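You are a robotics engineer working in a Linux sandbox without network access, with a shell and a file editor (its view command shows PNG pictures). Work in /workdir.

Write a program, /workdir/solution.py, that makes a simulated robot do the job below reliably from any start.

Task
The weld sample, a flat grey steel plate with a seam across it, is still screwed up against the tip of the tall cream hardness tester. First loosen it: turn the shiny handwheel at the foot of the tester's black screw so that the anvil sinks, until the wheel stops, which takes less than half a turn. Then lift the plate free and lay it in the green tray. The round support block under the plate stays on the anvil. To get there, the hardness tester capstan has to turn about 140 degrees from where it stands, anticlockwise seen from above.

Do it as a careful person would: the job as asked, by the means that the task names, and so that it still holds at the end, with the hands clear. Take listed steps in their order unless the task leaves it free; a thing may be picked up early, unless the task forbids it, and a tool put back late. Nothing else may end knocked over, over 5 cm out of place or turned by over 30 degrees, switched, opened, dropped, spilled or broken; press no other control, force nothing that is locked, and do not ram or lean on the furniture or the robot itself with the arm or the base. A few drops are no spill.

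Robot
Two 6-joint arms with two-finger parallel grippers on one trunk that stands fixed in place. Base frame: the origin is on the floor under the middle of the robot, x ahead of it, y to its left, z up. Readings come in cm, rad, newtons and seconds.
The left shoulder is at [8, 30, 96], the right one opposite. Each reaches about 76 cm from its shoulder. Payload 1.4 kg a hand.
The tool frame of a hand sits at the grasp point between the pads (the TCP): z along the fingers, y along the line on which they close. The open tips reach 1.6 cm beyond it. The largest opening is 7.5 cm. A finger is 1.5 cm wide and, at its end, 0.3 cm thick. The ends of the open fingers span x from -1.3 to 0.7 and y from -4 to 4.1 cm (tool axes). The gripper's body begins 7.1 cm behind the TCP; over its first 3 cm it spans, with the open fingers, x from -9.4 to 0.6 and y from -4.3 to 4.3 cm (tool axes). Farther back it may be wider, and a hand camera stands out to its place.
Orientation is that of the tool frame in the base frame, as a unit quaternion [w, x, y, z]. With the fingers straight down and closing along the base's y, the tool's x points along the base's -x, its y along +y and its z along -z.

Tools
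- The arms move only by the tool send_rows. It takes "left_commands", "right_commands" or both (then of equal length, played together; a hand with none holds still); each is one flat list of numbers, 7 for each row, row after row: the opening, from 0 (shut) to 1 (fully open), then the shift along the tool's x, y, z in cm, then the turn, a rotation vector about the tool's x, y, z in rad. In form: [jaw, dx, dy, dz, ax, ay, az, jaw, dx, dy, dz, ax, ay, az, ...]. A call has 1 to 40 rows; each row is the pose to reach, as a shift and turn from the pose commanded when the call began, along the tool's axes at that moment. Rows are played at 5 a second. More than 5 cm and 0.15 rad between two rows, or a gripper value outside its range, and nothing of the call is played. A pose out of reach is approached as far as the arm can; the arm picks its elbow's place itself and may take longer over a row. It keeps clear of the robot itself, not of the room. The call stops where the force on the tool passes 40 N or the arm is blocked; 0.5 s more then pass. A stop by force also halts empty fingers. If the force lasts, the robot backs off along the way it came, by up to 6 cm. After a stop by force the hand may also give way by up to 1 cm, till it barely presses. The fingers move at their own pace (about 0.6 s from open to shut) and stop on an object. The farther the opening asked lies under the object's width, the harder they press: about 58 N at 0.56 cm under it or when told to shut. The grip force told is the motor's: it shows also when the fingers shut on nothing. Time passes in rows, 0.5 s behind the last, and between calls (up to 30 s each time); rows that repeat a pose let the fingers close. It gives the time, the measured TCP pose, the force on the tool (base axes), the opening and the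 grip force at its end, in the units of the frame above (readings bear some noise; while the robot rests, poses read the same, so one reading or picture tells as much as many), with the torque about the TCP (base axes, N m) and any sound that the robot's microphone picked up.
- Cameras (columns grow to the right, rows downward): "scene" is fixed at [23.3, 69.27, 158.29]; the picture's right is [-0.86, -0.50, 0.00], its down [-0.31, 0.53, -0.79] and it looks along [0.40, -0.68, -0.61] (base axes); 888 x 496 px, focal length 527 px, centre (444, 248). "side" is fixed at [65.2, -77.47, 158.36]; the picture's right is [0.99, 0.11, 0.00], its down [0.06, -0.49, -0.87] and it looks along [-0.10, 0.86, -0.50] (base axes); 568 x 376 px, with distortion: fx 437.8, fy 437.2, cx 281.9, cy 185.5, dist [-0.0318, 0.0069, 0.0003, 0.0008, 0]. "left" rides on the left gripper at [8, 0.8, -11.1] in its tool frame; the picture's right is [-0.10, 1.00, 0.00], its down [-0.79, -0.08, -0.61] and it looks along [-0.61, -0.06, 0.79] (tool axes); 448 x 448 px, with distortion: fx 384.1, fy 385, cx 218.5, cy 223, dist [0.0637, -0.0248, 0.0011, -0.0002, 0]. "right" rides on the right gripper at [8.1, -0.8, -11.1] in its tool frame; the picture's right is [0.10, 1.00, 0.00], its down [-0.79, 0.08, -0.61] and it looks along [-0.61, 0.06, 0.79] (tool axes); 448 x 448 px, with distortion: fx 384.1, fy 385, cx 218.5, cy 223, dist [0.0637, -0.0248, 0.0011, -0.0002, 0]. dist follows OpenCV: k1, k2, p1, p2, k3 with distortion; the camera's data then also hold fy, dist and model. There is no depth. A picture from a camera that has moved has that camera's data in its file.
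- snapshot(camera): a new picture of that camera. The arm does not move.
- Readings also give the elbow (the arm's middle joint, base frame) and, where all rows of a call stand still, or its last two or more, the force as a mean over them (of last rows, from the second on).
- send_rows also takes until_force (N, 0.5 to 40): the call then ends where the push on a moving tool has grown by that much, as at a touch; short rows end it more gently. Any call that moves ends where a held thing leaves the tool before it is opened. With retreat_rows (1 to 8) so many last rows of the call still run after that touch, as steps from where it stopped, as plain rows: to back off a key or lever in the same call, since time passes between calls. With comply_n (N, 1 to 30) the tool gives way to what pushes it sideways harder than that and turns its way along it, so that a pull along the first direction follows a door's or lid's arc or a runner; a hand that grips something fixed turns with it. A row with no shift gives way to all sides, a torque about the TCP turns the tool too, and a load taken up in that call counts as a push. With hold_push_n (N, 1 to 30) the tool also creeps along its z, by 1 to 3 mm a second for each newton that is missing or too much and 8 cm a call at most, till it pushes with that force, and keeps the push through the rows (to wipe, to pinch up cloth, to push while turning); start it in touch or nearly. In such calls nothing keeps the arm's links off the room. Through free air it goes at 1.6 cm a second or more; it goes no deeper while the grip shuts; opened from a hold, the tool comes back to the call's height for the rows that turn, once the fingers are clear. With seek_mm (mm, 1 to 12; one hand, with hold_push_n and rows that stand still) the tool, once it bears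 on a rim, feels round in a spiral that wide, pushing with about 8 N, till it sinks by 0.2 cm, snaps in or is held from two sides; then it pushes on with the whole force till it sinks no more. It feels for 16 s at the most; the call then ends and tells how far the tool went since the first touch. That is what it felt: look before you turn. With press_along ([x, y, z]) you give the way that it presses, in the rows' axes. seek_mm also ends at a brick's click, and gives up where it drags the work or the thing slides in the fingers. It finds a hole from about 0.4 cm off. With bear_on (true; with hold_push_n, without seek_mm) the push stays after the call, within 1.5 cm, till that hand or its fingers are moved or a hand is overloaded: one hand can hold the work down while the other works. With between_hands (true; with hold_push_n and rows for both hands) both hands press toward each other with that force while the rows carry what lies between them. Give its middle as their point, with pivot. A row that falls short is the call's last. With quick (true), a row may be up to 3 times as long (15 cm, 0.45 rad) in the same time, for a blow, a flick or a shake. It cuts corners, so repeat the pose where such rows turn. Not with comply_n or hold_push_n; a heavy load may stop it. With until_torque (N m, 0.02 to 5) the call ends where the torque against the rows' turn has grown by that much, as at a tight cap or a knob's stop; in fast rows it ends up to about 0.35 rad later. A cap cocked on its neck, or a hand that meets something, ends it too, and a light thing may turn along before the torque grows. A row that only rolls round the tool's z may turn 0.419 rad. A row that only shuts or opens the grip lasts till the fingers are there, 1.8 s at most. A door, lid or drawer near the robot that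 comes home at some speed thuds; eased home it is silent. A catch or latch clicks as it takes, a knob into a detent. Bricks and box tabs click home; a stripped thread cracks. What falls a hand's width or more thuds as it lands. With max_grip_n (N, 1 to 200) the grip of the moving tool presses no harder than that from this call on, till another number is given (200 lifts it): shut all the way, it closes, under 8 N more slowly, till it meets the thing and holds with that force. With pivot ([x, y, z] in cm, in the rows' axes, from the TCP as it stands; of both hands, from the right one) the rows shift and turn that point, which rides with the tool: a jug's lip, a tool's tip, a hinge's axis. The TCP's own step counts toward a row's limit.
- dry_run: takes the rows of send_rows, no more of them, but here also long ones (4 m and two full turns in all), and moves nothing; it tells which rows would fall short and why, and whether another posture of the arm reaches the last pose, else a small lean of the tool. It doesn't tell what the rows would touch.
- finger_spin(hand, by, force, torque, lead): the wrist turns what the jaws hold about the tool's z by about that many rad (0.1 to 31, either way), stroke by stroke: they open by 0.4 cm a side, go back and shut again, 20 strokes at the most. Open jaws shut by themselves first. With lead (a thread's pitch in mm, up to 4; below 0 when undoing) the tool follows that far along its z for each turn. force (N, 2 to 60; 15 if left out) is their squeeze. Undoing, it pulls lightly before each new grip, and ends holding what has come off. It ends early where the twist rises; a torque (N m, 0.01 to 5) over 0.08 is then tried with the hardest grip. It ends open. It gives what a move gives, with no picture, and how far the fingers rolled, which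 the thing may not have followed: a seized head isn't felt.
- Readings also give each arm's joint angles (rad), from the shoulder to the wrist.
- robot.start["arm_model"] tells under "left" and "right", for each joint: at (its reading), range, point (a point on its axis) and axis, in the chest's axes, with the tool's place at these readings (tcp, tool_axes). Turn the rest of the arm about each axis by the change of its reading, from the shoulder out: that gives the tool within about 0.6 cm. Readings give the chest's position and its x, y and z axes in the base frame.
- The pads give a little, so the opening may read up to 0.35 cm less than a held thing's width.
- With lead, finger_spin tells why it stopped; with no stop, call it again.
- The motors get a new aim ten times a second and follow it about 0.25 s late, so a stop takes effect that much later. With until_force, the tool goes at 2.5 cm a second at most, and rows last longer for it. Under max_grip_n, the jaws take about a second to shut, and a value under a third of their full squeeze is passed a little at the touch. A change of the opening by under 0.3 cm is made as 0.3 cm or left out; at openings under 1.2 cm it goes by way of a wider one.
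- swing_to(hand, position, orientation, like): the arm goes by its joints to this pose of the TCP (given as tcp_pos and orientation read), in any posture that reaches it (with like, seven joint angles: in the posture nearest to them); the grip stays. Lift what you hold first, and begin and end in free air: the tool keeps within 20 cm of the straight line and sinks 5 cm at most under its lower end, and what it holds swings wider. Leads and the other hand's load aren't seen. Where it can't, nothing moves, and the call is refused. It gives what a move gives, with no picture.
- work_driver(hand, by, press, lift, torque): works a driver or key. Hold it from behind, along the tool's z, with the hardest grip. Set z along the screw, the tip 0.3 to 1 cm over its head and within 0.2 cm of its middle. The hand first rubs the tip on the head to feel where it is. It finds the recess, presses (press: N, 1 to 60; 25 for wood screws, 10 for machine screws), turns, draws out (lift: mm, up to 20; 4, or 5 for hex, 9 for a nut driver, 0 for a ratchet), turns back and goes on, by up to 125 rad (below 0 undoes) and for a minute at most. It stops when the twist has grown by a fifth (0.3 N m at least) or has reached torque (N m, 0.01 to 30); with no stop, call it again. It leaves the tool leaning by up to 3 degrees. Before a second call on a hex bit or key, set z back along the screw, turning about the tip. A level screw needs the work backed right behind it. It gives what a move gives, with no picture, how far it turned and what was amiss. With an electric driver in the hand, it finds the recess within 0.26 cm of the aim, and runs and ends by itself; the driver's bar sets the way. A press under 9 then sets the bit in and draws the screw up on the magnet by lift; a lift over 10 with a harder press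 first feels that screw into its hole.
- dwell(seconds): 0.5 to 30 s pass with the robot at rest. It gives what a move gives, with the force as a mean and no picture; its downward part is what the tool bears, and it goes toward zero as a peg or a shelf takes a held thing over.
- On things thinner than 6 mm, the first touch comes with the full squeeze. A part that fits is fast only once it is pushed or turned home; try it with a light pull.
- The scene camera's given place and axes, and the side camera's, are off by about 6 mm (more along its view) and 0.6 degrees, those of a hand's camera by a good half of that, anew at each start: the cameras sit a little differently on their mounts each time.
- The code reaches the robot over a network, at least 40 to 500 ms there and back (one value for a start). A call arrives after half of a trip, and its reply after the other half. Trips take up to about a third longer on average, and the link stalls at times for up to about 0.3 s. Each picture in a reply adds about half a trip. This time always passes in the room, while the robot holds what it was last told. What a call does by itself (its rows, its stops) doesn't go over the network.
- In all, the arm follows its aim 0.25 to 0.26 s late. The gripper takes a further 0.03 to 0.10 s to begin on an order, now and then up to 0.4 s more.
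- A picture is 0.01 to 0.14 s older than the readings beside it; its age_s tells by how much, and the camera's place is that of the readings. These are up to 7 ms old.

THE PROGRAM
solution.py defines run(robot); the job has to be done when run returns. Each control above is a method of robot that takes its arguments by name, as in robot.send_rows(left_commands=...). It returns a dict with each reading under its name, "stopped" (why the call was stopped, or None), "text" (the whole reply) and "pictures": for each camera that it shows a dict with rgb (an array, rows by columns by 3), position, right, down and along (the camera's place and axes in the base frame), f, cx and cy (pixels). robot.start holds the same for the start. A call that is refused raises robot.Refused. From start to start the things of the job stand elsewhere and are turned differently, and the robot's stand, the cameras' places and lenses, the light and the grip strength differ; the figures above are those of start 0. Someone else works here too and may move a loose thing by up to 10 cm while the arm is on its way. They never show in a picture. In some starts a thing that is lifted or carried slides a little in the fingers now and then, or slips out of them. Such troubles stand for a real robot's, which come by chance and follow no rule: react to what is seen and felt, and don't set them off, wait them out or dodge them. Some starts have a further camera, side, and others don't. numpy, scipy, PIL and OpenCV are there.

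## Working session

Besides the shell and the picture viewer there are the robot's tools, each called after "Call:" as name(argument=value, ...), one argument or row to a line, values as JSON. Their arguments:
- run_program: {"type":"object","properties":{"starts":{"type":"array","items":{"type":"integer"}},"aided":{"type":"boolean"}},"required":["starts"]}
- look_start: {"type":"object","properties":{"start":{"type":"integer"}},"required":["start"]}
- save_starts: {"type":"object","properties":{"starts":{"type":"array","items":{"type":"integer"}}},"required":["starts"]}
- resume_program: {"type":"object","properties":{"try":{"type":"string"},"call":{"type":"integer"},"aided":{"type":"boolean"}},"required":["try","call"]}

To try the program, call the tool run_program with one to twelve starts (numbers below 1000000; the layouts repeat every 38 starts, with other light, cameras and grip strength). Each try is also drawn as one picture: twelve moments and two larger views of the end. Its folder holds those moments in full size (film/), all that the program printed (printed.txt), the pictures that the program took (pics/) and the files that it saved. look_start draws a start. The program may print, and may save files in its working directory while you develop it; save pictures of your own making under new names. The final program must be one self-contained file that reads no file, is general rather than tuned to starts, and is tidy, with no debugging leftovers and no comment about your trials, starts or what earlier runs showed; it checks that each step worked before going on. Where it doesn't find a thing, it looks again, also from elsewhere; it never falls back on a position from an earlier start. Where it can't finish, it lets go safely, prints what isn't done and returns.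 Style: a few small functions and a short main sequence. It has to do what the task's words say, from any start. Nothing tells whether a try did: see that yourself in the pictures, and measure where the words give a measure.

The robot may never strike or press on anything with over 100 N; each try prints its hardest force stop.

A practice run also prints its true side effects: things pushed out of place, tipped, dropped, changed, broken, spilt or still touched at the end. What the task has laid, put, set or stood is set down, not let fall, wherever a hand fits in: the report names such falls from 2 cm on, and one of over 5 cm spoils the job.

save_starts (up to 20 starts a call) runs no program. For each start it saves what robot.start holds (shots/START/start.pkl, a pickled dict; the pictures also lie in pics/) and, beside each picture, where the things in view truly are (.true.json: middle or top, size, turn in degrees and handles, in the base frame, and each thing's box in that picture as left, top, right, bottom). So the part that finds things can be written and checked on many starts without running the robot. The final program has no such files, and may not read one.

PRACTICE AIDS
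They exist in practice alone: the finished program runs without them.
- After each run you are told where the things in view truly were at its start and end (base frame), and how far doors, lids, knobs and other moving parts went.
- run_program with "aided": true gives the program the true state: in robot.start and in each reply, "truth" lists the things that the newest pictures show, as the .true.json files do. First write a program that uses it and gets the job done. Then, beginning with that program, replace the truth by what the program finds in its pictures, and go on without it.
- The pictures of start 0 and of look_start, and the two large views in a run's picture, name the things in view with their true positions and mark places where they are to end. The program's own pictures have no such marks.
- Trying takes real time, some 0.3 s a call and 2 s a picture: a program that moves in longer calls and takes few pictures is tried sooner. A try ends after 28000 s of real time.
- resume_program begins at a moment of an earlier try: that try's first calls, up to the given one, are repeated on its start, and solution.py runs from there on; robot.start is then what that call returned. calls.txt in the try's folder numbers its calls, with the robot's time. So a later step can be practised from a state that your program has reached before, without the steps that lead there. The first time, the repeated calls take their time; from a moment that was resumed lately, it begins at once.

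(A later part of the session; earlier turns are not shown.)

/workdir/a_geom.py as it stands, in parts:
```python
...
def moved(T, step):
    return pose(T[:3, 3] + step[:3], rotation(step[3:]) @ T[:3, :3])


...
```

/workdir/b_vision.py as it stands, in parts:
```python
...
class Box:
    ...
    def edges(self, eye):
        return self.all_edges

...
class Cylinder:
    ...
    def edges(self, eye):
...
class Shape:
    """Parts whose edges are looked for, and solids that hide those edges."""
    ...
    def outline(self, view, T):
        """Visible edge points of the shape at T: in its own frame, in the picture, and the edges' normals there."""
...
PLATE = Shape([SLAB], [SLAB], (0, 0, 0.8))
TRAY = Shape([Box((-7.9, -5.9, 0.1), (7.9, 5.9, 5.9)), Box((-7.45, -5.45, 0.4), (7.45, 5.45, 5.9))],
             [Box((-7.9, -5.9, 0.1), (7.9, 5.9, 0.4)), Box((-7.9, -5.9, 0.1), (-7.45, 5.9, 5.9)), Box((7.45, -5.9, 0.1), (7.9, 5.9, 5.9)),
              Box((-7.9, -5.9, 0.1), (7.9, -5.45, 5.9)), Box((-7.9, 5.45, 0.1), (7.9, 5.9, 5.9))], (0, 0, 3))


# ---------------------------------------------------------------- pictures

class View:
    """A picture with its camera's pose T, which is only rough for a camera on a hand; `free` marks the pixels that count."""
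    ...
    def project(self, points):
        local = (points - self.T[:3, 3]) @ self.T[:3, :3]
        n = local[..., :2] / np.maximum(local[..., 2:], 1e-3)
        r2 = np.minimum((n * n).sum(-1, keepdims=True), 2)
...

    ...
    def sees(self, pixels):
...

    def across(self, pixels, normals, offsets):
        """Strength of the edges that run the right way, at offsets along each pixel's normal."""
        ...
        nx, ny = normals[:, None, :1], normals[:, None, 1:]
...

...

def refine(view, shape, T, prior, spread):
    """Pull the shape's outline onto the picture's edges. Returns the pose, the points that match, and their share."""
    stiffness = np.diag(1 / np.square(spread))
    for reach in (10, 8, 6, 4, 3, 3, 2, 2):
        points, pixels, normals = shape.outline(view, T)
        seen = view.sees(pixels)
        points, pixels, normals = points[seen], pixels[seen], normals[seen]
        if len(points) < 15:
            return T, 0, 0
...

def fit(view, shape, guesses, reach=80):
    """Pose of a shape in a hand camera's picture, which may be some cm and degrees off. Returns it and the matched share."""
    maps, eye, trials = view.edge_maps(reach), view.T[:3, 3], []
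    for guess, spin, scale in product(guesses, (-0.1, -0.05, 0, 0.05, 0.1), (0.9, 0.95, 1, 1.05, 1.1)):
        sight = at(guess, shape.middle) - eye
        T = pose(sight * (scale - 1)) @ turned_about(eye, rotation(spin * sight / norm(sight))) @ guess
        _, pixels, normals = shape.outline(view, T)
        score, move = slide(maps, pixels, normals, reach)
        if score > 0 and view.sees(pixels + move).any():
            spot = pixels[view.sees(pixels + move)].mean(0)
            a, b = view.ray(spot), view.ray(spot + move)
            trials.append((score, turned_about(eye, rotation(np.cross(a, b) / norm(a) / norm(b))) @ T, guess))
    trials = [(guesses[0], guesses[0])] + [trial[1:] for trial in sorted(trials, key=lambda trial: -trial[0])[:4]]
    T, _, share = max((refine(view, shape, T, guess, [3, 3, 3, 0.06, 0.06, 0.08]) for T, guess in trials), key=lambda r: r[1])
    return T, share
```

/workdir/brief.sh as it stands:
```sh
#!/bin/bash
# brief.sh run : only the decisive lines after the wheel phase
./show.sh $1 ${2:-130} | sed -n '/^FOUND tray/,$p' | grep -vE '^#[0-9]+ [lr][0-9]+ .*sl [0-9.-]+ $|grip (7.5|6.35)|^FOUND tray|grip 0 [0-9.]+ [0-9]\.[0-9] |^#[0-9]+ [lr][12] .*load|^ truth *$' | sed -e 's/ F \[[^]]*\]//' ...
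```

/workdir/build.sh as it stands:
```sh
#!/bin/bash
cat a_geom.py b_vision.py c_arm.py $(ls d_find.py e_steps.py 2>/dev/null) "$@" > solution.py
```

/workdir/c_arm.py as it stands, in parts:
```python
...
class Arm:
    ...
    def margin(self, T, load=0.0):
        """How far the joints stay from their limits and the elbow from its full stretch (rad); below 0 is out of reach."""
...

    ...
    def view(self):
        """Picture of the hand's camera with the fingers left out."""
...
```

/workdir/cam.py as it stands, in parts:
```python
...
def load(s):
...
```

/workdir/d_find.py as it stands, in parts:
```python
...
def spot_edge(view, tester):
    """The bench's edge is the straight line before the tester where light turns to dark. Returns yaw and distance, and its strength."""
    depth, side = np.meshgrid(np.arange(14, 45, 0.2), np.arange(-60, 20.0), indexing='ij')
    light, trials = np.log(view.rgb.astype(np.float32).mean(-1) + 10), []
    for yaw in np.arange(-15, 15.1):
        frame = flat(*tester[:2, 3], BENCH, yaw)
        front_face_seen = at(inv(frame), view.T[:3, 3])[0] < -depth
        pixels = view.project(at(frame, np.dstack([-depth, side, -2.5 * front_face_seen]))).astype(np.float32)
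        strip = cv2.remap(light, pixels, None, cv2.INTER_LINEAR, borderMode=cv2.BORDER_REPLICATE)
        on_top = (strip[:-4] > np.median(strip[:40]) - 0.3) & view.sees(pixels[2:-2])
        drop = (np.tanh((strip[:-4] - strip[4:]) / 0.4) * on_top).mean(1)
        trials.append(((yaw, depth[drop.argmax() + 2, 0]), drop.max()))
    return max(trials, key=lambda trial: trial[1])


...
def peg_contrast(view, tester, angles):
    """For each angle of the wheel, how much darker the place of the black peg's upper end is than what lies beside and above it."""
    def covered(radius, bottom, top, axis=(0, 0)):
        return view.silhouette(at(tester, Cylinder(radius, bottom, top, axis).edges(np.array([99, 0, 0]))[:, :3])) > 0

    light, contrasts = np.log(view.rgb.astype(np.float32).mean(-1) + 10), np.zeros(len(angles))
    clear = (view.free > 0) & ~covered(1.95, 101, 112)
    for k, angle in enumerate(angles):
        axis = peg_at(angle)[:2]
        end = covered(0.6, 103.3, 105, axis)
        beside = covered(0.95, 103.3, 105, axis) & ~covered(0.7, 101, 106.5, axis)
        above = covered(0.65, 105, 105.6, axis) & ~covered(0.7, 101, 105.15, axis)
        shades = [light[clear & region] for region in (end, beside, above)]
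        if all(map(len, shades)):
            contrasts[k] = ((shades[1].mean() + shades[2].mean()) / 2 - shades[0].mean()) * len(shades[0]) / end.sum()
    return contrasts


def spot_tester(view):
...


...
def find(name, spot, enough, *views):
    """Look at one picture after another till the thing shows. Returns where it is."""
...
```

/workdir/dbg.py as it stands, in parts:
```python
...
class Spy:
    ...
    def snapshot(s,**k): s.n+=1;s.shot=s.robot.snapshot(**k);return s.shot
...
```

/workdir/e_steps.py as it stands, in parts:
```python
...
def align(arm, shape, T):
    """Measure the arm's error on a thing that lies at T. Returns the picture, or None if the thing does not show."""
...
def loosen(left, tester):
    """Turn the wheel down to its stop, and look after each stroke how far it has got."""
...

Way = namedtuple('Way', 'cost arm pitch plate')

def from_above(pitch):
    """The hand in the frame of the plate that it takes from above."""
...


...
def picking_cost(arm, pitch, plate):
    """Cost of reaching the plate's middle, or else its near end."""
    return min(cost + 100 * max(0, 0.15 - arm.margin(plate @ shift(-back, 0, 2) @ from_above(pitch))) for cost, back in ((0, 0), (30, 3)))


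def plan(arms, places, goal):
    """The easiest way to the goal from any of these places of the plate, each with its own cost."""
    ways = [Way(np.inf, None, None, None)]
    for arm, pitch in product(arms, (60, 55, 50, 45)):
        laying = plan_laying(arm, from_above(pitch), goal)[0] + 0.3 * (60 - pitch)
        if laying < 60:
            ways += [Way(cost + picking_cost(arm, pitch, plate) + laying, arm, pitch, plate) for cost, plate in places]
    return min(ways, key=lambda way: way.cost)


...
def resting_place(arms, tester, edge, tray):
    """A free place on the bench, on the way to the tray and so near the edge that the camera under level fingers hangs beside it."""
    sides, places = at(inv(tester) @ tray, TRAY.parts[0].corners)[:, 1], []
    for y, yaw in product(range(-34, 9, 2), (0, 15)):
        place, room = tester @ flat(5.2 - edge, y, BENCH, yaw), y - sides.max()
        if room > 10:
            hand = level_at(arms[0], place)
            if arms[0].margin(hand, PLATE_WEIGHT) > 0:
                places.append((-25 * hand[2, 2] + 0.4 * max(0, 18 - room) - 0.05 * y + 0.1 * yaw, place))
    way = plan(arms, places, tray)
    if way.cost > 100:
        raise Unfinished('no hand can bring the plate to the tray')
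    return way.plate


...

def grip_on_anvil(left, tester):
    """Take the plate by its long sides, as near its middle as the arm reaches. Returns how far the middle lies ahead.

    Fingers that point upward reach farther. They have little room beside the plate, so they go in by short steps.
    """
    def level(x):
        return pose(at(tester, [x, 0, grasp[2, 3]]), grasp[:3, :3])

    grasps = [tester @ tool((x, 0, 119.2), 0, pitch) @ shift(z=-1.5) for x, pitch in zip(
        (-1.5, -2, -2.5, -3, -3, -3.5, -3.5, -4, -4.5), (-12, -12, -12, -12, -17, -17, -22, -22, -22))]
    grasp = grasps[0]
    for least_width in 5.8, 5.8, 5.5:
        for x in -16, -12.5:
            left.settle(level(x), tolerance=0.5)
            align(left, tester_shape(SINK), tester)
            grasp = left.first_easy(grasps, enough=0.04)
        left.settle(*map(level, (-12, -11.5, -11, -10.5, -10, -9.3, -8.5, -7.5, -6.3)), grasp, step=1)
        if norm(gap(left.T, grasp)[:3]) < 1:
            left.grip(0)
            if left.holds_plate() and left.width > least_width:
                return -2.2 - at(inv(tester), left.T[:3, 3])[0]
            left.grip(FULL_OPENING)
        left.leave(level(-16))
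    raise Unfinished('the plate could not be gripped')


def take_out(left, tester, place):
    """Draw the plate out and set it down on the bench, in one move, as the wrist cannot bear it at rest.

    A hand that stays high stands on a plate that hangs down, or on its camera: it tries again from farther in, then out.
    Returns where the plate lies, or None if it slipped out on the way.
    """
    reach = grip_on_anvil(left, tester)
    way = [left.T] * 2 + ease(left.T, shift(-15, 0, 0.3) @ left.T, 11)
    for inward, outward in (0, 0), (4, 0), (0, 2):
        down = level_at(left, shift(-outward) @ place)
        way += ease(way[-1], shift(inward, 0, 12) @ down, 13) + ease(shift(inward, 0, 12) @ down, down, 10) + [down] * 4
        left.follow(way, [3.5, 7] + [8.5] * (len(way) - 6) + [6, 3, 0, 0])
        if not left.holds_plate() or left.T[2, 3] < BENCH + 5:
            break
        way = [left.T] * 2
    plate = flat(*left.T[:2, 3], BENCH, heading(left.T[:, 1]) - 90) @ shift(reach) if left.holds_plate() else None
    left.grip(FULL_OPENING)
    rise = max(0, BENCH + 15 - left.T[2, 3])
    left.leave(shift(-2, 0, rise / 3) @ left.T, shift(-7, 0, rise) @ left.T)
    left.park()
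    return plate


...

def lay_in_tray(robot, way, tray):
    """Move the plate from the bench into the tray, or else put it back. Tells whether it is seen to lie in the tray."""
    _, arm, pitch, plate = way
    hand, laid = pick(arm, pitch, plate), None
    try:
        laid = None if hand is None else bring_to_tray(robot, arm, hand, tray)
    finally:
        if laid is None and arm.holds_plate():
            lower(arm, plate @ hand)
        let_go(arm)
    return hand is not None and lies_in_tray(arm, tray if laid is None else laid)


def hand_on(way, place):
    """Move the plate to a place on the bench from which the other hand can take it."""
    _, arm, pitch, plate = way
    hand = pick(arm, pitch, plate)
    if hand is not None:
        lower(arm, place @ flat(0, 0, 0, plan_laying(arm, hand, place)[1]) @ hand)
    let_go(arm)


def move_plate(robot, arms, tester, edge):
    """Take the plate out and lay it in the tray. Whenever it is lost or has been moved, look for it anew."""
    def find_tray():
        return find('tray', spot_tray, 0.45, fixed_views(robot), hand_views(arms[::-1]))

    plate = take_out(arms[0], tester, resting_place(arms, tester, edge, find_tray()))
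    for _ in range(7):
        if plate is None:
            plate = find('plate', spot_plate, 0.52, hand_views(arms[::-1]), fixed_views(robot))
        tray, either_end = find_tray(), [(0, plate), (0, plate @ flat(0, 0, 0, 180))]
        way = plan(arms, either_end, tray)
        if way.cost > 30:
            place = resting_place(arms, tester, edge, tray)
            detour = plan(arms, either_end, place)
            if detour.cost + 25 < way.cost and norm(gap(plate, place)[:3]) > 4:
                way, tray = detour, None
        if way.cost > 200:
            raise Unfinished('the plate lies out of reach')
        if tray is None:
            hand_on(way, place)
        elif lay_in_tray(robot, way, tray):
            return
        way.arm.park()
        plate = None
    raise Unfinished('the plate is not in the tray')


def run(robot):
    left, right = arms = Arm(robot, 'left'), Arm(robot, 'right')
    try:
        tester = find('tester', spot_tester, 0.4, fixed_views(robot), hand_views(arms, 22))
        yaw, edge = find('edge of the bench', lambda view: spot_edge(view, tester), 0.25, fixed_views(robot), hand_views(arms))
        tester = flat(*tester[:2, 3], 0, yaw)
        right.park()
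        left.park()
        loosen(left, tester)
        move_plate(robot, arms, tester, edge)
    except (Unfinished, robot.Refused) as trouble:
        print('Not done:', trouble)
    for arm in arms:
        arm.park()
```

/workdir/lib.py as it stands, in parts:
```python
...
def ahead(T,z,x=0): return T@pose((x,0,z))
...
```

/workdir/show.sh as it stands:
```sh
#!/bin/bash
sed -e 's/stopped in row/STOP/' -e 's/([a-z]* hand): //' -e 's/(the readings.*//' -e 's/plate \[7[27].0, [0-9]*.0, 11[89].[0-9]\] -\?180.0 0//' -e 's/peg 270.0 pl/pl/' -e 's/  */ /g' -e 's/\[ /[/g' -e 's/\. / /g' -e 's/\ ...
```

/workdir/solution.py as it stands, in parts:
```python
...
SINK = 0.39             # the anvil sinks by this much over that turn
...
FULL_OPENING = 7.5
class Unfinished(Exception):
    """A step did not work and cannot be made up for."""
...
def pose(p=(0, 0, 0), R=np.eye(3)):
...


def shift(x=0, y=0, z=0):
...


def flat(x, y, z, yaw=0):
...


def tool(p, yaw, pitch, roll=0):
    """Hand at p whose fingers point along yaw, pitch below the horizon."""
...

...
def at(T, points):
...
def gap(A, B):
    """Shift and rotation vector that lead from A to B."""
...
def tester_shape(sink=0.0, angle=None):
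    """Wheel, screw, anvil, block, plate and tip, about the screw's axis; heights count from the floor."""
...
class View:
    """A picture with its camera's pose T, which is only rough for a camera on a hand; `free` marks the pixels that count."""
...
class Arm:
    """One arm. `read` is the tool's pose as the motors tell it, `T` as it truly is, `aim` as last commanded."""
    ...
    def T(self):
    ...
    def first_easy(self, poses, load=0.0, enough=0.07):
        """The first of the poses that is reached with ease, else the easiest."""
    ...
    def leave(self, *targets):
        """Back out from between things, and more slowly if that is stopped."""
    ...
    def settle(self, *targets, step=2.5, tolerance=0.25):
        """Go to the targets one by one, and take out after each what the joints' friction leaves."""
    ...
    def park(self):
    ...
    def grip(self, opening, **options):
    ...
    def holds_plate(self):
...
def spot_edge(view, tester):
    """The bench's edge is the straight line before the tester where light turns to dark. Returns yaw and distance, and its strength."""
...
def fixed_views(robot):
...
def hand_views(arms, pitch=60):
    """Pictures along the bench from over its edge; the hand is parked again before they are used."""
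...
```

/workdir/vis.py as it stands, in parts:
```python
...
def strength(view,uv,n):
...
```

```bash
cd /workdir && ./brief.sh 030_start39 140; echo ------; ./brief.sh 030_start53 140; for s in 0 54; do grep STOP runs/030_start$s/printed.txt | cut -c1-220; done
```

```text
PLAN -1 right 60 [52.2 -2.5] 1
#35 fit 0.59 [-0.1 -1 1.3] [-1.3 -1.1 -2.1]
 ~ 4 5 ~ 0 -3#38 fit 0.60 [-0.2 -0.2 -0 ] [-0.2 0.2 -0.2]
 ~ 2 1 ~ 0 2 ~ 3 2 ~ -1 1 ~ 1 2 ~ 1 -1 ~ 2 1 ~ 0 0 ~ 1 1#48 l3 [70.2 7.8 119 ] [1 -12 0] e [0 0 0.1] lag 1.0 w 7.47 sl 0.50 
#49 grip 0 5.98 50.4 
#50 l40 [51.9 -1 110.1] [2 -13 -11] e [0.5 1.5 23.7] lag 0.0 w 0.0 sl 1.52 STOP 25 (left): LOST
 truth plate [54.3, -2.8, 86.8] 179.0 0
 spot plate 60 0.78 [54.8 -2.7] 2
FOUND plate [54.8 -2.7] 2 truth plate [54.3, -2.8, 86.8] 179.0 0
PLAN 0 right 60 [54.8 -2.7] 2
#67 fit 0.81 [-0.1 -0 -0.4] [-2.1 0.9 0.1]
#72 fit 0.79 [-0.1 0.1 -0 ] [-0 -0.2 0.1]
#77 grip 0 5.98 49.6 
#78 r33 [56.2 -2.2 101.1] [8 44 10] e [7.1 35.5 2.9] lag 0.0 w 0.0 sl 0.57 STOP 9 (right): LOST; the co
 truth plate [54.4, -2.5, 86.8] 180.0 0
#80 grip 0 0.0 37.3 
 truth plate [54.4, -2.5, 86.8] 180.0 0
#86 match 0.97 [-0.7 -0.8] 3.9 truth plate [54.4, -2.5, 86.8] 180.0 0
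 spot plate 93 0.78 [54.9 -2.3] 2
FOUND plate [54.9 -2.3] 2 truth plate [54.4, -2.5, 86.8] 180.0 0
PLAN 0 right 60 [54.9 -2.3] 2
#99 fit 0.82 [-0.1 0.1 -0.5] [-1.6 0.4 -0.1]
#101 fit 0.83 [0.2 -0.2 0 ] [-0.6 0.3 -0.2]
#105 grip 0 5.98 49.7 
#106 r33 [49.2 -37.9 98.2] [0 45 -0] e [0.2 -0.2 -0 ] lag 5.8 w 5.98 sl 1.60 load 8.2
#107 match 0.96 [-0.6 -1.8] -2.4 truth plate [50.0, -37.5, 97.0] 179.0 14
sight True [0.5 1.7 -0.1] [-1.1 -0.4 1.4]
#108 r25 [57.1 -37.5 88.3] [-0 59 -1] e [0.4 0 0.6] lag 1.6 w 5.98 sl 1.11 load -1.8
 truth plate [57.2, -38.9, 87.2] 177.0 1
 truth plate [57.0, -38.9, 87.2] 177.0 0
#122 match 0.88 [0 0.7] 3.0 truth plate [57.0, -38.9, 87.2] 177.0 0
 truth plate [57.0, -38.9, 87.2] 177.0 0
 
------
PLAN 4 right 50 [58.1 3.3] 15
#34 fit 0.70 [0 1.4 -0.2] [2.8 0.7 2.7]
 ~ 4 5 ~ -2 2#37 fit 0.76 [-0.3 0.1 -0 ] [0.2 0.6 0.4]
 ~ 3 8 ~ -2 2 ~ 2 3 ~ -2 3 ~ 1 1 ~ -1 0 ~ 1 -1 ~ 0 0 ~ 1 1 ~ 2 0#48 grip 0 5.98 53.0 
 truth plate [58.9, 4.2, 87.9] -164.0 11
PLAN 4 right 45 [59.9 3.2] 16
#59 fit 0.81 [-0.4 2.4 0.6] [3.6 -1.2 -1.1]
#61 fit 0.72 [-0.1 -0.2 0 ] [-0 -0.5 -0.2]
#67 grip 0 5.98 52.8 
#68 r27 [60.5 4.2 105 ] [20 29 7] e [6.1 25 6.8] lag 0.0 w 0.0 sl 0.60 STOP 10 (right): LOST
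 truth plate [59.0, 4.7, 86.8] -164.0 0
#70 grip 0 0.0 40.7 
 truth plate [59.0, 4.7, 86.8] -164.0 0
#76 match 0.97 [1.2 -1.1] 1.2 truth plate [59.0, 4.7, 86.8] -164.0 0
 spot plate 83 0.78 [60 6.5] 15
FOUND plate [60 6.5] 15 truth plate [59.0, 4.7, 86.8] -164.0 0
PLAN 27 right 45 [60 6.5] 15
#89 fit 0.82 [-0.4 -0.1 0.5] [3.6 -1.2 0.7]
#93 fit 0.72 [0.1 -0.1 0 ] [-0.1 -0.3 0 ]
#97 grip 0 5.98 53.0 
#98 r29 [54.6 -21 98.9] [0 44 1] e [0.2 -0.1 0.7] lag 5.4 w 5.96 sl 1.42 load 6.8
#99 match 0.96 [1 3.2] 13.5 truth plate [54.0, -21.9, 96.6] -179.0 2
sight False [-1.3 -2 -0.3] [1.7 0.4 -2 ]
#100 r5 [54.8 -20.9 99.5] [0 43 1] e [0.4 0.1 1.3] lag 5.1 w 5.96 sl 1.33 load 6.0
#101 match 0.95 [-0.8 -0.1] -4.5 truth plate [55.5, -20.1, 97.6] -178.0 2
sight True [0.8 -0.6 -0 ] [0.8 1.7 2.4]
#102 r25 [62.9 -21.3 89.2] [-0 42 2] e [0.8 -0.4 1.8] lag 3.0 w 5.96 sl 1.26 load -1.9
 truth plate [62.8, -19.9, 87.5] 179.0 3
#110 r1 [64.8 -21.1 93.8] [1 36 3] e [2 0.4 4 ] lag 0.0 w 4.9 sl 1.22 STOP 1 (right): LOST
 truth plate [62.6, -20.0, 87.2] 179.0 0
#116 match 0.83 [-0.6 -0.3] 3.6 truth plate [62.6, -20.0, 87.2] 179.0 0
 truth plate [62.6, -20.0, 87.2] 179.0 0
 
#25 l7 [ 75.9  14.5 103.3] [-14.   7. -36.] e [-4.   0.3 -0. ] lag 0.0 F [2. 1. 2.] w 1.51 sl 0.71 STOP 2 (left): the force on the tool passed its limit at 40 N (the readi
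#85 l1 [61.  -6.1 92.3] [-25.  39.  -3.] e [ 0.7 -0.6  1.7] lag 0.0 F [ 8. -6.  2.] w 4.7 sl 0.52 STOP 1 (left): the held thing left the tool; the commanded pose is now t
#24 l14 [ 70.   -0.  104.2] [-26.   1. -35.] e [-0.7  0.6  0.8] lag 0.0 F [-1.  0.  1.] w 1.44 sl 0.53 STOP 14 (left): the force on the tool passed its limit at 40 N (the read
```

```bash
cd /workdir && python3 - <<'EOF'
import glob,re
rows=[]
for d in sorted(glob.glob('runs/02[2-9]_*')+glob.glob('runs/030_*')):
    try: t=open(d+'/printed.txt').read()
    except: continue
    if 'FOUND tray' not in t: continue
    a=t.index('FOUND tray')
    w=[float(x) for x in re.findall(r'fit (\d\.\d\d)',t[:a])]
    rest=t[a:]
    b=rest.find('grip 0 ')
    g=[float(x) for x in re.findall(r'fit (\d\.\d\d)',rest[:b])]
    pegs=re.findall(r'PEG (\d+) true ([\d.]+|None)',t)
    print(d[5:],'wheel min %.2f n%d'%(min(w),len(w)),'anvil',g,' '.join(f'{a}/{float(b):.0f}' if b!='None' else a for a,b in pegs))
EOF
python3 -m pyflakes --version; python3 -m pycodestyle --version; python3 -m flake8 --version
```

```text
022_start0 wheel min 0.50 n9 anvil [0.62, 0.66] 129/130 199/199 270/270
022_start14 wheel min 0.48 n9 anvil [0.62, 0.63] 130/130 200/200 269/270
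022_start16 wheel min 0.41 n9 anvil [0.57, 0.59] 129/130 201/199 267/270
022_start17 wheel min 0.46 n9 anvil [0.67, 0.66] 130/130 208/208 275/270
022_start18 wheel min 0.50 n9 anvil [0.57, 0.64] 129/130 199/200 270/270
022_start19 wheel min 0.52 n9 anvil [0.63, 0.66] 129/130 196/195 268/270
022_start3 wheel min 0.54 n9 anvil [0.65, 0.62] 129/130 203/203 274/270
022_start4 wheel min 0.47 n9 anvil [0.68, 0.63] 129/130 199/198 270/270
023_start0 wheel min 0.46 n9 anvil [0.76, 0.63] 129/130 203/200 275/270
023_start38 wheel min 0.50 n9 anvil [0.66, 0.61] 130/130 199/201 269/270
023_start40 wheel min 0.50 n9 anvil [0.65, 0.61] 129/130 197/198 269/270
023_start41 wheel min 0.50 n9 anvil [0.6, 0.57] 130/130 203/203 274/270
023_start42 wheel min 0.49 n9 anvil [0.77, 0.59] 129/130 198/200 269/270
023_start44 wheel min 0.53 n9 anvil [0.76, 0.62] 130/130 199/198 270/270
023_start45 wheel min 0.47 n9 anvil [0.6, 0.61] 129/130 201/202 267/270
023_start46 wheel min 0.46 n9 anvil [0.66, 0.67] 130/130 209/209 269/270
024_start0 wheel min 0.53 n9 anvil [0.62, 0.66] 129/130 197/198 272/270
024_start39 wheel min 0.44 n9 anvil [0.62, 0.6] 129/130 201/201 269/270
024_start43 wheel min 0.49 n9 anvil [0.64, 0.64] 130/130 201/202 273/270
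024_start47 wheel min 0.48 n9 anvil [0.74, 0.66] 131/130 200/201 271/270
024_start48 wheel min 0.47 n9 anvil [0.71, 0.62] 129/130 208/209 270/270
024_start49 wheel min 0.51 n9 anvil [0.68, 0.64] 130/130 198/198 271/270
026_start0 wheel min 0.54 n12 anvil [0.57, 0.62] 128/130 196/195 269/270
026_start40 wheel min 0.50 n12 anvil [0.67, 0.57] 129/130 202/202 270/270
026_start48 wheel min 0.50 n13 anvil [0.66, 0.59] 130/130 207/207 275/270
026_start52 wheel min 0.34 n13 anvil [0.73, 0.66] 130/130 200/200 272/270
027_start0 wheel min 0.47 n10 anvil [0.66, 0.67] 130/130 202/200 274/270
027_start50 wheel min 0.45 n9 anvil [0.57, 0.65] 130/130 199/200 273/270
027_start55 wheel min 0.41 n9 anvil [0.64, 0.66] 130/130 199/200 274/270
027_start76 wheel min 0.41 n9 anvil [0.54, 0.61] 130/130 190/186 275/270
029_start39 wheel min 0.45 n9 anvil [0.58, 0.66] 129/130 199/199 268/270
029_start50 wheel min 0.48 n9 anvil [0.58, 0.61] 131/130 196/198 274/270
029_start52 wheel min 0.55 n9 anvil [0.67, 0.75] 129/130 199/199 269/270
030_start0 wheel min 0.44 n9 anvil [0.76, 0.7] 129/130 202/198 275/270
030_start39 wheel min 0.47 n9 anvil [0.59, 0.6] 130/130 202/202 268/270
030_start50 wheel min 0.40 n9 anvil [0.56, 0.69] 131/130 199/198 274/270
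030_start52 wheel min 0.55 n9 anvil [0.69, 0.69] 129/130 198/200 272/270
030_start53 wheel min 0.52 n9 anvil [0.7, 0.76] 129/130 200/201 272/270
030_start54 wheel min 0.46 n9 anvil [0.61, 0.67] 129/130 206/207 269/270
030_start55 wheel min 0.45 n9 anvil [0.65, 0.73] 130/130 201/201 269/270
030_start56 wheel min 0.47 n9 anvil [0.58, 0.69] 129/130 199/200 270/270
python3.13: No module named pyflakes
python3.13: No module named pycodestyle
python3.13: No module named flake8
```

```bash
cd /workdir && python3 - <<'EOF'
import glob,re
import numpy as np
A=[]
for d in sorted(glob.glob('runs/02[2-9]_*')+glob.glob('runs/030_*')):
    try: t=open(d+'/printed.txt').read()
    except: continue
    if 'FOUND tray' not in t: continue
    a=t.index('FOUND tray')
    L=re.findall(r'(#\d+) fit (\d\.\d\d) (.*)',t[:a])
    if len(L)==9: A.append([float(x[1]) for x in L])
    for i,x in enumerate(L):
        if float(x[1])<0.455: print(d[5:],i,x)
A=np.array(A);print(A.min(0),np.median(A,0))
EOF
```

```text
022_start16 5 ('#18', '0.41', '[-0.8 -2.5 -0.3] [-0.8  1.2 -7.6]')
024_start39 2 ('#9', '0.44', '[-1.3 -0.2  0.7] [-1.5 -1.6 -0.5]')
026_start52 0 ('#7', '0.34', '[17.8 40.8 -2.4] [-3.4  1.7 -0.4]')
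027_start50 5 ('#20', '0.45', '[ 0.3  1.2 -0.3] [1.1 0.3 0.8]')
027_start55 6 ('#22', '0.41', '[0.3 0.3 0.6] [-0.4 -3.7  2.6]')
027_start76 2 ('#10', '0.41', '[-0.8 -1.4  1.4] [-1.1 -1.4  2.2]')
029_start39 4 ('#17', '0.45', '[-0.1 -0.2 -1.2] [ 0.3 -0.2  1. ]')
030_start0 5 ('#19', '0.44', '[-1.7 -0.6  0.8] [-2.6 -2.2  0.9]')
030_start50 6 ('#25', '0.40', '[ 2.2 -1.5  0.7] [ 2.6 -0.4 -0.7]')
030_start55 4 ('#17', '0.45', '[-0.8 -0.7  0.6] [ 0.  -0.5 -2.6]')
[0.54 0.49 0.41 0.49 0.45 0.41 0.4  0.54 0.49] [0.61  0.54  0.53  0.565 0.51  0.505 0.525 0.605 0.54 ]
```

```bash
cd /workdir && python3 - <<'EOF'
s=open('e_steps.py').read()
old=s[s.index("def grip_on_anvil"):s.index("def take_out")]
new='''def in_line(tester, grasp, x):
    """The hand at x on its level way in to the grasp."""
    return pose(at(tester, [x, 0, grasp[2, 3]]), grasp[:3, :3])


def face_plate(left, tester):
    """Bring the open hand before the plate on the anvil, looking twice on the way. Returns the grasp, or None if nothing showed.

    The grasp lies as near the plate's middle as the arm reaches; fingers that point upward reach farther.
    """
    grasps = [tester @ tool((x, 0, 119.2), 0, pitch) @ shift(z=-1.5) for x, pitch in zip(
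        (-1.5, -2, -2.5, -3, -3, -3.5, -3.5, -4, -4.5), (-12, -12, -12, -12, -17, -17, -22, -22, -22))]
    grasp, views = grasps[0], []
    for x in -16, -12.5:
        left.settle(in_line(tester, grasp, x), tolerance=0.5)
        views.append(align(left, tester_shape(SINK), tester))
        grasp = left.first_easy(grasps, enough=0.04)
    return grasp if any(views) else None


def grip_on_anvil(left, tester):
    """Take the plate by its long sides, by short steps, as there is little room. Returns how far its middle lies ahead."""
    for least_width in 5.8, 5.8, 5.5:
        grasp = face_plate(left, tester)
        if grasp is None:
            continue
        left.settle(*[in_line(tester, grasp, x) for x in (-12, -11.5, -11, -10.5, -10, -9.3, -8.5, -7.5, -6.3)], grasp, step=1)
        if norm(gap(left.T, grasp)[:3]) < 1:
            left.grip(0)
            if left.holds_plate() and left.width > least_width:
                return -2.2 - at(inv(tester), left.T[:3, 3])[0]
            left.grip(FULL_OPENING)
        left.leave(in_line(tester, grasp, -16))
    raise Unfinished('the plate could not be gripped')


'''
s=s.replace(old,new)
old=s[s.index("def run(robot):"):]
new='''def find_tester(robot, arms):
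    """The tester's pose, squared to the bench, and how far before it the bench's edge runs."""
    tester = find('tester', spot_tester, 0.4, fixed_views(robot), hand_views(arms, 22))
    yaw, edge = find('edge of the bench', lambda view: spot_edge(view, tester), 0.25, fixed_views(robot), hand_views(arms))
    return flat(*tester[:2, 3], 0, yaw), edge


def run(robot):
    left, right = arms = Arm(robot, 'left'), Arm(robot, 'right')
    to_do = 'turning the handwheel to its stop, and laying the plate in the tray'
    try:
        tester, edge = find_tester(robot, arms)
        right.park()
        left.park()
        loosen(left, tester)
        to_do = 'laying the plate in the tray'
        move_plate(robot, arms, tester, edge)
    except (Unfinished, robot.Refused) as trouble:
        print(f'Not done: {to_do} ({trouble})')
    for arm in arms:
        arm.park()
'''
s=s.replace(old,new)
open('e_steps.py','w').write(s)
EOF
./build.sh && python3 - <<'EOF'
import ast,re
src=open('/workdir/solution.py').read()
t=ast.parse(src)
names=[n.id for n in ast.walk(t) if isinstance(n,ast.Name) and isinstance(n.ctx,ast.Load)]+[n.attr for n in ast.walk(t) if isinstance(n,ast.Attribute) and isinstance(n.ctx,ast.Load)]
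for n in ast.walk(t):
    if isinstance(n,(ast.FunctionDef,ast.ClassDef)) and n.name not in names and not n.name.startswith('__'): print('unused def',n.name)
    if isinstance(n,(ast.Import,ast.ImportFrom)):
        for a in n.names:
            if (a.asname or a.name) not in names: print('unused import',a.name)
    if isinstance(n,ast.FunctionDef):
        used={m.id for m in ast.walk(n) if isinstance(m,ast.Name) and isinstance(m.ctx,ast.Load)}
        for a in n.args.args:
            if a.arg not in used and a.arg!='self': print('unused arg',n.name,a.arg)
        for m in ast.walk(n):
            if isinstance(m,ast.Name) and isinstance(m.ctx,ast.Store) and m.id not in used and m.id!='_': print('unused var',n.name,m.id)
        if n.end_lineno-n.lineno>22: print('long',n.name,n.end_lineno-n.lineno+1)
    if isinstance(n,ast.Attribute) and isinstance(n.ctx,ast.Store) and n.attr not in names: print('unused attr',n.attr)
for n in t.body:
    if isinstance(n,ast.Assign):
        for g in n.targets:
            if isinstance(g,ast.Name) and g.id not in names: print('unused const',g.id)
L=src.split('\n');print(len(L))
for i,l in enumerate(L):
    if len(l)>130: print(i+1,len(l),l[:70])
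print([ (m.start(), src[:m.start()].count('\n')) for m in re.finditer(r'\n\n\n\n',src)])
EOF
```

```text
long refine 30
long move_plate 25
unused def run
unused arg edges eye
994
171 138              [Box((-7.9, -5.9, 0.1), (7.9, 5.9, 0.4)), Box((-7.9, -5.9
283 134             step = np.linalg.solve(J.T @ (J * w[:, None]) + stiffness,
502 136     """The bench's edge is the straight line before the tester where l
549 132     """For each angle of the wheel, how much darker the place of the b
735 138     return min(cost + 100 * max(0, 0.15 - arm.margin(plate @ shift(-ba
754 133     """A free place on the bench, on the way to the tray and so near t
[(21725, 459)]
```

```bash
cd /workdir && cp b_vision.py b_vision_v1.py && python3 - <<'EOF'
def sub(f,old,new):
    s=open(f).read(); assert s.count(old)==1,(f,old,s.count(old)); open(f,'w').write(s.replace(old,new))
s=open('b_vision.py').read()
old=s[s.index("TRAY = Shape("):s.index("\n\n# ---------------------------------------------------------------- pictures")]
sub('b_vision.py',old,'''TRAY = Shape([Box((-7.9, -5.9, 0.1), (7.9, 5.9, 5.9)), Box((-7.45, -5.45, 0.4), (7.45, 5.45, 5.9))],
             [Box((-7.9, -5.9, 0.1), (7.9, 5.9, 0.4)),
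              Box((-7.9, -5.9, 0.1), (-7.45, 5.9, 5.9)), Box((7.45, -5.9, 0.1), (7.9, 5.9, 5.9)),
              Box((-7.9, -5.9, 0.1), (7.9, -5.45, 5.9)), Box((-7.9, 5.45, 0.1), (7.9, 5.9, 5.9))], (0, 0, 3))
''')
s=open('b_vision.py').read()
old=s[s.index("def refine("):s.index("def fit(")]
sub('b_vision.py',old,'''def nearest_edges(view, pixels, normals, reach):
    """How far along its normal each pixel has to go to the likeliest edge, and how far that edge is to be trusted."""
    offsets = np.arange(-reach, reach + 0.1, 0.5)
    edge = view.across(pixels, normals, offsets)
    before, here, after = edge[:, :-2], edge[:, 1:-1], edge[:, 2:]
    peaks = here * ((here >= after) & (here > before))
    best = np.arange(len(pixels)), (np.minimum(peaks, 0.6) * np.exp(-(offsets[1:-1] / reach) ** 2)).argmax(1)
    bend = np.minimum(before - 2 * here + after, -1e-6)
    miss = offsets[1:-1][best[1]] + np.clip(0.25 * (before - after) / bend, -0.5, 0.5)[best]
    return miss, np.clip(peaks[best] / 0.25, 0, 1) ** 2


def refine(view, shape, T, prior, spread):
    """Pull the shape's outline onto the picture's edges. Returns the pose, the points that match, and their share."""
    def nudged(step):
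        return moved(T @ middle, step) @ inv(middle)

    stiffness, middle = np.diag(1 / np.square(spread)), shift(*shape.middle)
    for reach in 10, 8, 6, 4, 3, 3, 2, 2:
        points, pixels, normals = shape.outline(view, T)
        seen = view.sees(pixels)
        points, pixels, normals = points[seen], pixels[seen], normals[seen]
        if len(points) < 15:
            return T, 0, 0
        miss, trust = nearest_edges(view, pixels, normals, reach)
        J = np.stack([((view.project(at(nudged(d), points)) - pixels) * normals).sum(1) / 1e-4 for d in np.eye(6) * 1e-4], 1)
        step, pull = np.zeros(6), stiffness @ gap(T @ middle, prior @ middle)
        for _ in range(4):
            w = 0.3 * trust / (1 + ((miss - J @ step) / (0.25 * reach)) ** 2) ** 2
            step = np.linalg.solve(J.T @ (J * w[:, None]) + stiffness, J.T @ (w * miss) + pull)
        T = nudged(step)
    matched = (trust * (np.abs(miss - J @ step) < 1)).sum()
    return T, matched, matched / len(points)


''')
sub('d_find.py','''    """The bench's edge is the straight line before the tester where light turns to dark. Returns yaw and distance, and its strength."""''',
 '''    """The bench's edge is the line before the tester where light turns to dark. Returns (yaw, distance) and its strength."""''')
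sub('d_find.py','''    """For each angle of the wheel, how much darker the place of the black peg's upper end is than what lies beside and above it."""''',
 '''    """For each angle of the wheel, how much darker the place of the black peg's end is than what lies beside and above it."""''')
sub('e_steps.py','''    return min(cost + 100 * max(0, 0.15 - arm.margin(plate @ shift(-back, 0, 2) @ from_above(pitch))) for cost, back in ((0, 0), (30, 3)))''',
'''    return min(cost + 100 * max(0, 0.15 - arm.margin(plate @ shift(-back, 0, 2) @ from_above(pitch)))
               for cost, back in ((0, 0), (30, 3)))''')
sub('e_steps.py','''    """A free place on the bench, on the way to the tray and so near the edge that the camera under level fingers hangs beside it."""''',
 '''    """A free place on the bench between tester and tray, so near the edge that the camera under level fingers hangs clear."""''')
sub('e_steps.py',"Way = namedtuple('Way', 'cost arm pitch plate')","Way = namedtuple('Way', 'cost arm pitch plate goal')")
sub('e_steps.py',"ways = [Way(np.inf, None, None, None)]","ways = [Way(np.inf, None, None, None, goal)]")
sub('e_steps.py',"+ laying, arm, pitch, plate) for cost, plate in places]","+ laying, arm, pitch, plate, goal) for cost, plate in places]")
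sub('e_steps.py','''def lay_in_tray(robot, way, tray):''','''def lay_in_tray(robot, way):''')
sub('e_steps.py','''    _, arm, pitch, plate = way
    hand, laid = pick''','''    _, arm, pitch, plate, tray = way
    hand, laid = pick''')
sub('e_steps.py','''def hand_on(way, place):''','''def hand_on(way):''')
sub('e_steps.py','''    _, arm, pitch, plate = way
    hand = pick''','''    _, arm, pitch, plate, place = way
    hand = pick''')
s=open('e_steps.py').read()
old=s[s.index("def move_plate("):s.index("def find_tester(")]
sub('e_steps.py',old,'''def next_way(arms, tester, edge, plate, tray):
    """The way from the plate straight to the tray or, where that is much harder, to a place between the two hands."""
    either_end = [(0, plate), (0, plate @ flat(0, 0, 0, 180))]
    way = plan(arms, either_end, tray)
    if way.cost > 30:
        detour = plan(arms, either_end, resting_place(arms, tester, edge, tray))
        if detour.cost + 25 < way.cost and norm(gap(plate, detour.goal)[:3]) > 4:
            way = detour
    if way.cost > 200:
        raise Unfinished('the plate lies out of reach')
    return way


def move_plate(robot, arms, tester, edge):
    """Take the plate out and lay it in the tray. Whenever it is lost or has been moved, look for it anew."""
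    def find_tray():
        return find('tray', spot_tray, 0.45, fixed_views(robot), hand_views(arms[::-1]))

    plate = take_out(arms[0], tester, resting_place(arms, tester, edge, find_tray()))
    for _ in range(7):
        if plate is None:
            plate = find('plate', spot_plate, 0.52, hand_views(arms[::-1]), fixed_views(robot))
        tray = find_tray()
        way = next_way(arms, tester, edge, plate, tray)
        if way.goal is not tray:
            hand_on(way)
        elif lay_in_tray(robot, way):
            return
        way.arm.park()
        plate = None
    raise Unfinished('the plate was lost again and again')


''')
for f in ('b_vision.py','c_arm.py','d_find.py','e_steps.py','a_geom.py'):
    s=open(f).read().strip('\n')+'\n'
    if f!='a_geom.py': s='\n\n'+s
    open(f,'w').write(s)
EOF
./build.sh && python3 -c "import solution" && awk 'length>130{print FILENAME": "FNR": "length}' solution.py; grep -n -B3 -A2 '^# -----' solution.py | head -80
```

```text
27-    """A step did not work and cannot be made up for."""
28-
29-
30:# ---------------------------------------------------------------- poses
31-
32-def rotation(vector):
--
83-    return [moved(A, g * k / n) for k in range(1, n + 1)]
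84-
85-
86:# ---------------------------------------------------------------- shapes of the things
87-
88-def segment(a, b):
--
173-              Box((-7.9, -5.9, 0.1), (7.9, -5.45, 5.9)), Box((-7.9, 5.45, 0.1), (7.9, 5.9, 5.9))], (0, 0, 3))
174-
175-
176:# ---------------------------------------------------------------- pictures
177-
178-class View:
--
307-    return T, share
308-
309-
310:# ---------------------------------------------------------------- arms
311-
312-class Arm:
--
464-        self.error = gap(self.read @ self.WRIST, true @ inv(seen) @ self.T @ self.WRIST)
465-
466-
467:# ---------------------------------------------------------------- finding the things
468-
469-def search(view, shape, guesses, reach=40):
--
635-    raise Unfinished(f'the {name} was not found')
636-
637-
638:# ---------------------------------------------------------------- the handwheel
639-
640-def align(arm, shape, T):
--
711-    raise Unfinished(f'the handwheel turned only {angle - start} degrees and is not at its stop')
712-
713-
714:# ---------------------------------------------------------------- the plate
715-
716-Way = namedtuple('Way', 'cost arm pitch plate goal')
```

```bash
cd /workdir && cat off.py; ls shots | head -30; cat > t41.py <<'EOF'
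import pickle,importlib.util,numpy as np
import solution as S
old=open('a_geom.py').read()+open('b_vision_v1.py').read()+open('c_arm.py').read()+open('d_find.py').read()
O={};exec(old,O)
st=pickle.load(open('shots/3/start.pkl','rb'))
a=S.spot_tester(S.View(st['pictures']['scene']));b=O['spot_tester'](O['View'](st['pictures']['scene']))
print(np.abs(a[0]-b[0]).max(),a[1],b[1])
class R: start=st
arms=S.Arm(R,'left'),S.Arm(R,'right')
tester=S.flat(79.2,20,0);tray=S.flat(61.9,-14.8,86,0)
for p in [(62.9,9.3,7),(58,2,0),(60,25,10)]:
    w=S.next_way(arms,tester,28.2,S.flat(p[0],p[1],86,p[2]),tray);print(round(w.cost),w.arm.side,w.pitch,w.goal is tray,w.goal[:2,3])
EOF
timeout 500 python3 t41.py
```

```text
import os,json,glob
for f in ['a_geom.py','b_vision.py','c_arm.py','d_find.py','e_steps.py','dbg.py']:
    if os.path.exists(f): exec(open(f).read())
fit=_fit;fit_plate=_fp
from cam import load
from mont import mont
class Rb: pass
rb=Rb();rb.start=load(11)[0]
L=Arm(rb,'left');Rr=Arm(rb,'right')
def picfile(f):
    d=json.load(open(f[:-4]+'.json'));d['rgb']=cv2.imread(f)[...,::-1];return d
class Fake:
    def __init__(s,start): s.start=start;s.n=0
    def snapshot(s,**k): s.shot=s.r;return s.r
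def replay(run,n,width=5.97):
    e=[e for e in pickle.load(open(f'runs/{run}/log.pkl','rb')) if e['n']==n][0]
    side=list(e['reply']['pictures'])[0]
    rb=Fake(load(int(run.split('start')[1])%38)[0]);rb.r=e['reply'];a=Arm(rb,side);a.width=width
    a.view();a.error=gap(a.read@a.WRIST,e['cam']@inv(a.mount)@a.WRIST)
    return a,a.view(),e
0
1
10
11
12
13
14
15
16
17
18
19
2
3
4
5
6
7
8
9
0.0 0.6188648067298625 0.6188648067298625
3 left 50 False [56.2  2. ]
4 right 45 True [ 61.9 -14.8]
3 left 50 False [56.2  2. ]
```

```bash
cd /workdir; ./build.sh; grep -c truth solution.py; md5sum solution.py
```

```text
0
8d1ec56e123a450398b0c611a9d74ec7  solution.py
```

Call:
run_program(
  starts=[57,50],
  aided=true,
)

```text
start 57: the program ran to its end; ended at 179 s after 99 calls; force stops 1, the hardest at 40 N; side effects: none; picture: runs/031_start57/film.png
truly, at the start (base frame, cm): hardness tester capstan middle [74.1, 5.1, 100.2], turned to 140.4 degrees (shut 0.0, open 1260.0); weld sample middle [72.0, 5.0, 119.2], turned -180.0 degrees; tested tray inside top [56.9, -32.9, 86.4], turned 179.0 degrees; tested tray middle [56.9, -32.9, 89.0], turned 179.0 degrees; spring plunger middle [56.2, -42.7, 87.8], turned -90.0 degrees; blue plunger pin middle [56.2, -42.7, 90.4], slid to -0.0 (shut 0.0, open 1.8); spring plunger middle [56.2, -49.7, 87.8], turned -90.0 degrees; red plunger pin middle [56.2, -49.7, 90.4], slid to -0.0 (shut 0.0, open 1.8); hardness test block middle [64.7, -23.7, 87.5], turned -90.0 degrees; spring plunger middle [56.2, -56.7, 87.8], turned -90.0 degrees; yellow plunger pin middle [56.2, -56.7, 90.4], slid to -0.0 (shut 0.0, open 1.8); hardness test block middle [73.2, -23.7, 87.5], turned -90.0 degrees
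truly, at the end (base frame, cm): hardness tester capstan middle [74.2, 4.9, 100.2], turned to -0.0 degrees (shut 0.0, open 1260.0); weld sample middle [57.5, -33.2, 87.2], turned 178.0 degrees; tested tray inside top [56.9, -32.9, 86.4], turned 179.0 degrees; blue plunger pin middle [56.2, -42.7, 90.4], slid to -0.0 (shut 0.0, open 1.8); tested tray middle [56.9, -32.9, 89.0], turned 179.0 degrees; spring plunger middle [56.2, -42.7, 87.8], turned -90.0 degrees; red plunger pin middle [56.2, -49.7, 90.4], slid to -0.0 (shut 0.0, open 1.8); spring plunger middle [56.2, -49.7, 87.8], turned -90.0 degrees; yellow plunger pin middle [56.2, -56.7, 90.4], slid to -0.0 (shut 0.0, open 1.8); spring plunger middle [56.2, -56.7, 87.8], turned -90.0 degrees; hardness test block middle [64.7, -23.7, 87.5], turned -90.0 degrees; hardness test block middle [73.2, -23.7, 87.5], turned -90.0 degrees
truly, parts that move: hardness tester capstan turns from 0 (shut) to 1260 (open) degrees: 140.4 at the start, -0 to 140.4 on the way, -0 at the end; blue plunger pin slides from 0 (shut) to 18 (open) mm: -0 at the start, -0 to -0 on the way, -0 at the end; red plunger pin slides from 0 (shut) to 18 (open) mm: -0 at the start, -0 to -0 on the way, -0 at the end; yellow plunger pin slides from 0 (shut) to 18 (open) mm: -0 at the start, -0 to -0 on the way, -0 at the end; hardness tester anvil slides from 0 (shut) to 35 (open) mm: 3.9 at the start, -0 to 3.9 on the way, -0 at the end; hardness tester power button slides from 0 (shut) to 3 (open) mm: -0 at the start, -0 to -0 on the way, -0 at the end; hardness tester start button slides from 0 (shut) to 3 (open) mm: -0 at the start, -0 to -0 on the way, -0 at the end; hardness tester indenter slides from 0 (shut) to 6 (open) mm: -0 at the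 start, -0 to -0 on the way, -0 at the end

start 50: the program ran to its end; ended at 201 s after 120 calls; force stops 0; side effects: none; picture: runs/031_start50/film.png
truly, at the start (base frame, cm): hardness tester capstan middle [79.1, 20.1, 100.2], turned to 140.4 degrees (shut 0.0, open 1260.0); weld sample middle [77.0, 20.0, 119.2], turned -180.0 degrees; tested tray inside top [61.9, -14.8, 86.4], turned 179.0 degrees; spring plunger middle [61.2, -31.6, 87.8], turned -90.0 degrees; red plunger pin middle [61.2, -31.6, 90.4], slid to -0.0 (shut 0.0, open 1.8); spring plunger middle [61.2, -24.6, 87.8], turned -90.0 degrees; blue plunger pin middle [61.2, -24.6, 90.4], slid to -0.0 (shut 0.0, open 1.8); spring plunger middle [61.2, -38.6, 87.8], turned -90.0 degrees; yellow plunger pin middle [61.2, -38.6, 90.4], slid to -0.0 (shut 0.0, open 1.8); tested tray middle [61.9, -14.8, 89.0], turned 179.0 degrees; rubber test block middle [61.2, -57.0, 87.2], turned -90.0 degrees; hardness test block middle [69.7, -5.6, 87.5], turned -90.0 degrees; rubber test block middle [61.2, -64.5, 87.2], turned -90.0 degrees
truly, at the end (base frame, cm): hardness tester capstan middle [79.2, 19.9, 100.2], turned to 3.2 degrees (shut 0.0, open 1260.0); weld sample middle [61.9, -15.2, 87.2], turned -179.0 degrees; tested tray inside top [61.8, -15.1, 86.4], turned -180.0 degrees; yellow plunger pin middle [61.2, -38.6, 90.4], slid to -0.0 (shut 0.0, open 1.8); red plunger pin middle [61.2, -31.6, 90.4], slid to -0.0 (shut 0.0, open 1.8); spring plunger middle [61.2, -38.6, 87.8], turned -90.0 degrees; spring plunger middle [61.2, -31.6, 87.8], turned -90.0 degrees; blue plunger pin middle [61.2, -24.6, 90.4], slid to -0.0 (shut 0.0, open 1.8); spring plunger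 middle [61.2, -24.6, 87.8], turned -90.0 degrees; tested tray middle [61.8, -15.1, 89.0], turned -180.0 degrees; rubber test block middle [61.2, -57.0, 87.2], turned -90.0 degrees; rubber test block middle [61.2, -64.5, 87.2], turned -90.0 degrees
truly, parts that move: hardness tester capstan turns from 0 (shut) to 1260 (open) degrees: 140.4 at the start, -0 to 140.4 on the way, 3.2 at the end; red plunger pin slides from 0 (shut) to 18 (open) mm: -0 at the start, -0 to -0 on the way, -0 at the end; blue plunger pin slides from 0 (shut) to 18 (open) mm: -0 at the start, -0 to -0 on the way, -0 at the end; yellow plunger pin slides from 0 (shut) to 18 (open) mm: -0 at the start, -0 to -0 on the way, -0 at the end; hardness tester power button slides from 0 (shut) to 3 (open) mm: -0 at the start, -0 to -0 on the way, -0 at the end; hardness tester anvil slides from 0 (shut) to 35 (open) mm: 3.9 at the start, -0 to 3.9 on the way, 0.1 at the end; hardness tester indenter slides from 0 (shut) to 6 (open) mm: -0 at the start, -0 to -0 on the way, -0 at the end; hardness tester start button slides from 0 (shut) to 3 (open) mm: -0 at the start, -0 to -0 on the way, -0 at the end
```

```bash
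cd /workdir && ls runs/031_start50 runs/031_start50/pics | head -70; sed -n 1,45p runs/031_start50/calls.txt | cut -c1-200
```

```text
runs/031_start50:
calls.txt
film
film.png
pics
printed.txt
solution.py

runs/031_start50/pics:
000_left.json
000_left.png
000_right.json
000_right.png
000_scene.json
000_scene.png
000_side.json
000_side.png
001_scene.json
001_scene.png
002_scene.json
002_scene.png
007_left.json
007_left.png
009_left.json
009_left.png
012_left.json
012_left.png
020_left.json
020_left.png
022_left.json
022_left.png
025_left.json
025_left.png
028_left.json
028_left.png
037_left.json
037_left.png
039_left.json
039_left.png
040_scene.json
040_scene.png
043_left.json
043_left.png
045_left.json
045_left.png
067_scene.json
067_scene.png
073_right.json
073_right.png
075_right.json
075_right.png
091_right.json
091_right.png
095_right.json
095_right.png
097_right.json
097_right.png
099_right.json
099_right.png
102_scene.json
102_scene.png
107_right.json
107_right.png
109_right.json
109_right.png
116_right.json
116_right.png
119_right.json
119_right.png
142_right.json
1 0.1 s snapshot
2 0.8 s snapshot
3 2.9 s send_rows
4 4.8 s send_rows
5 7.7 s send_rows
6 7.8 s snapshot
7 10.2 s send_rows
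8 10.2 s snapshot
9 13.1 s send_rows
10 13.2 s snapshot
11 15.4 s send_rows
12 16.3 s send_rows
13 22.2 s send_rows
14 25.2 s send_rows
15 27.8 s send_rows
16 27.8 s snapshot
17 30.2 s send_rows
18 30.3 s snapshot
19 33.3 s send_rows
20 33.4 s snapshot
21 34.9 s send_rows
22 36.1 s send_rows
23 36.2 s snapshot
24 37.3 s send_rows
25 40.7 s send_rows
26 41.8 s send_rows
27 44.7 s send_rows
28 45.9 s send_rows
29 48.2 s send_rows
30 48.2 s snapshot
31 50.7 s send_rows
32 50.8 s snapshot
33 51.4 s snapshot
34 59.6 s send_rows
35 59.7 s snapshot
36 61.1 s send_rows
37 61.2 s snapshot
38 62.3 s send_rows
39 63.0 s send_rows
40 63.9 s send_rows
41 64.7 s send_rows
42 65.6 s send_rows
43 66.3 s send_rows
44 67.1 s send_rows
45 68.1 s send_rows
```

```bash
cd /workdir && cp solution.py final_v1.py && cat > solution.py <<'EOF'
def run(robot):
    s = robot.start
    print({k: s[k] for k in s if k.startswith('left') or k == 'stopped'})
    r = robot.snapshot(camera='left')
    r = robot.snapshot(camera='scene')
EOF
```

```text
(no output)
```

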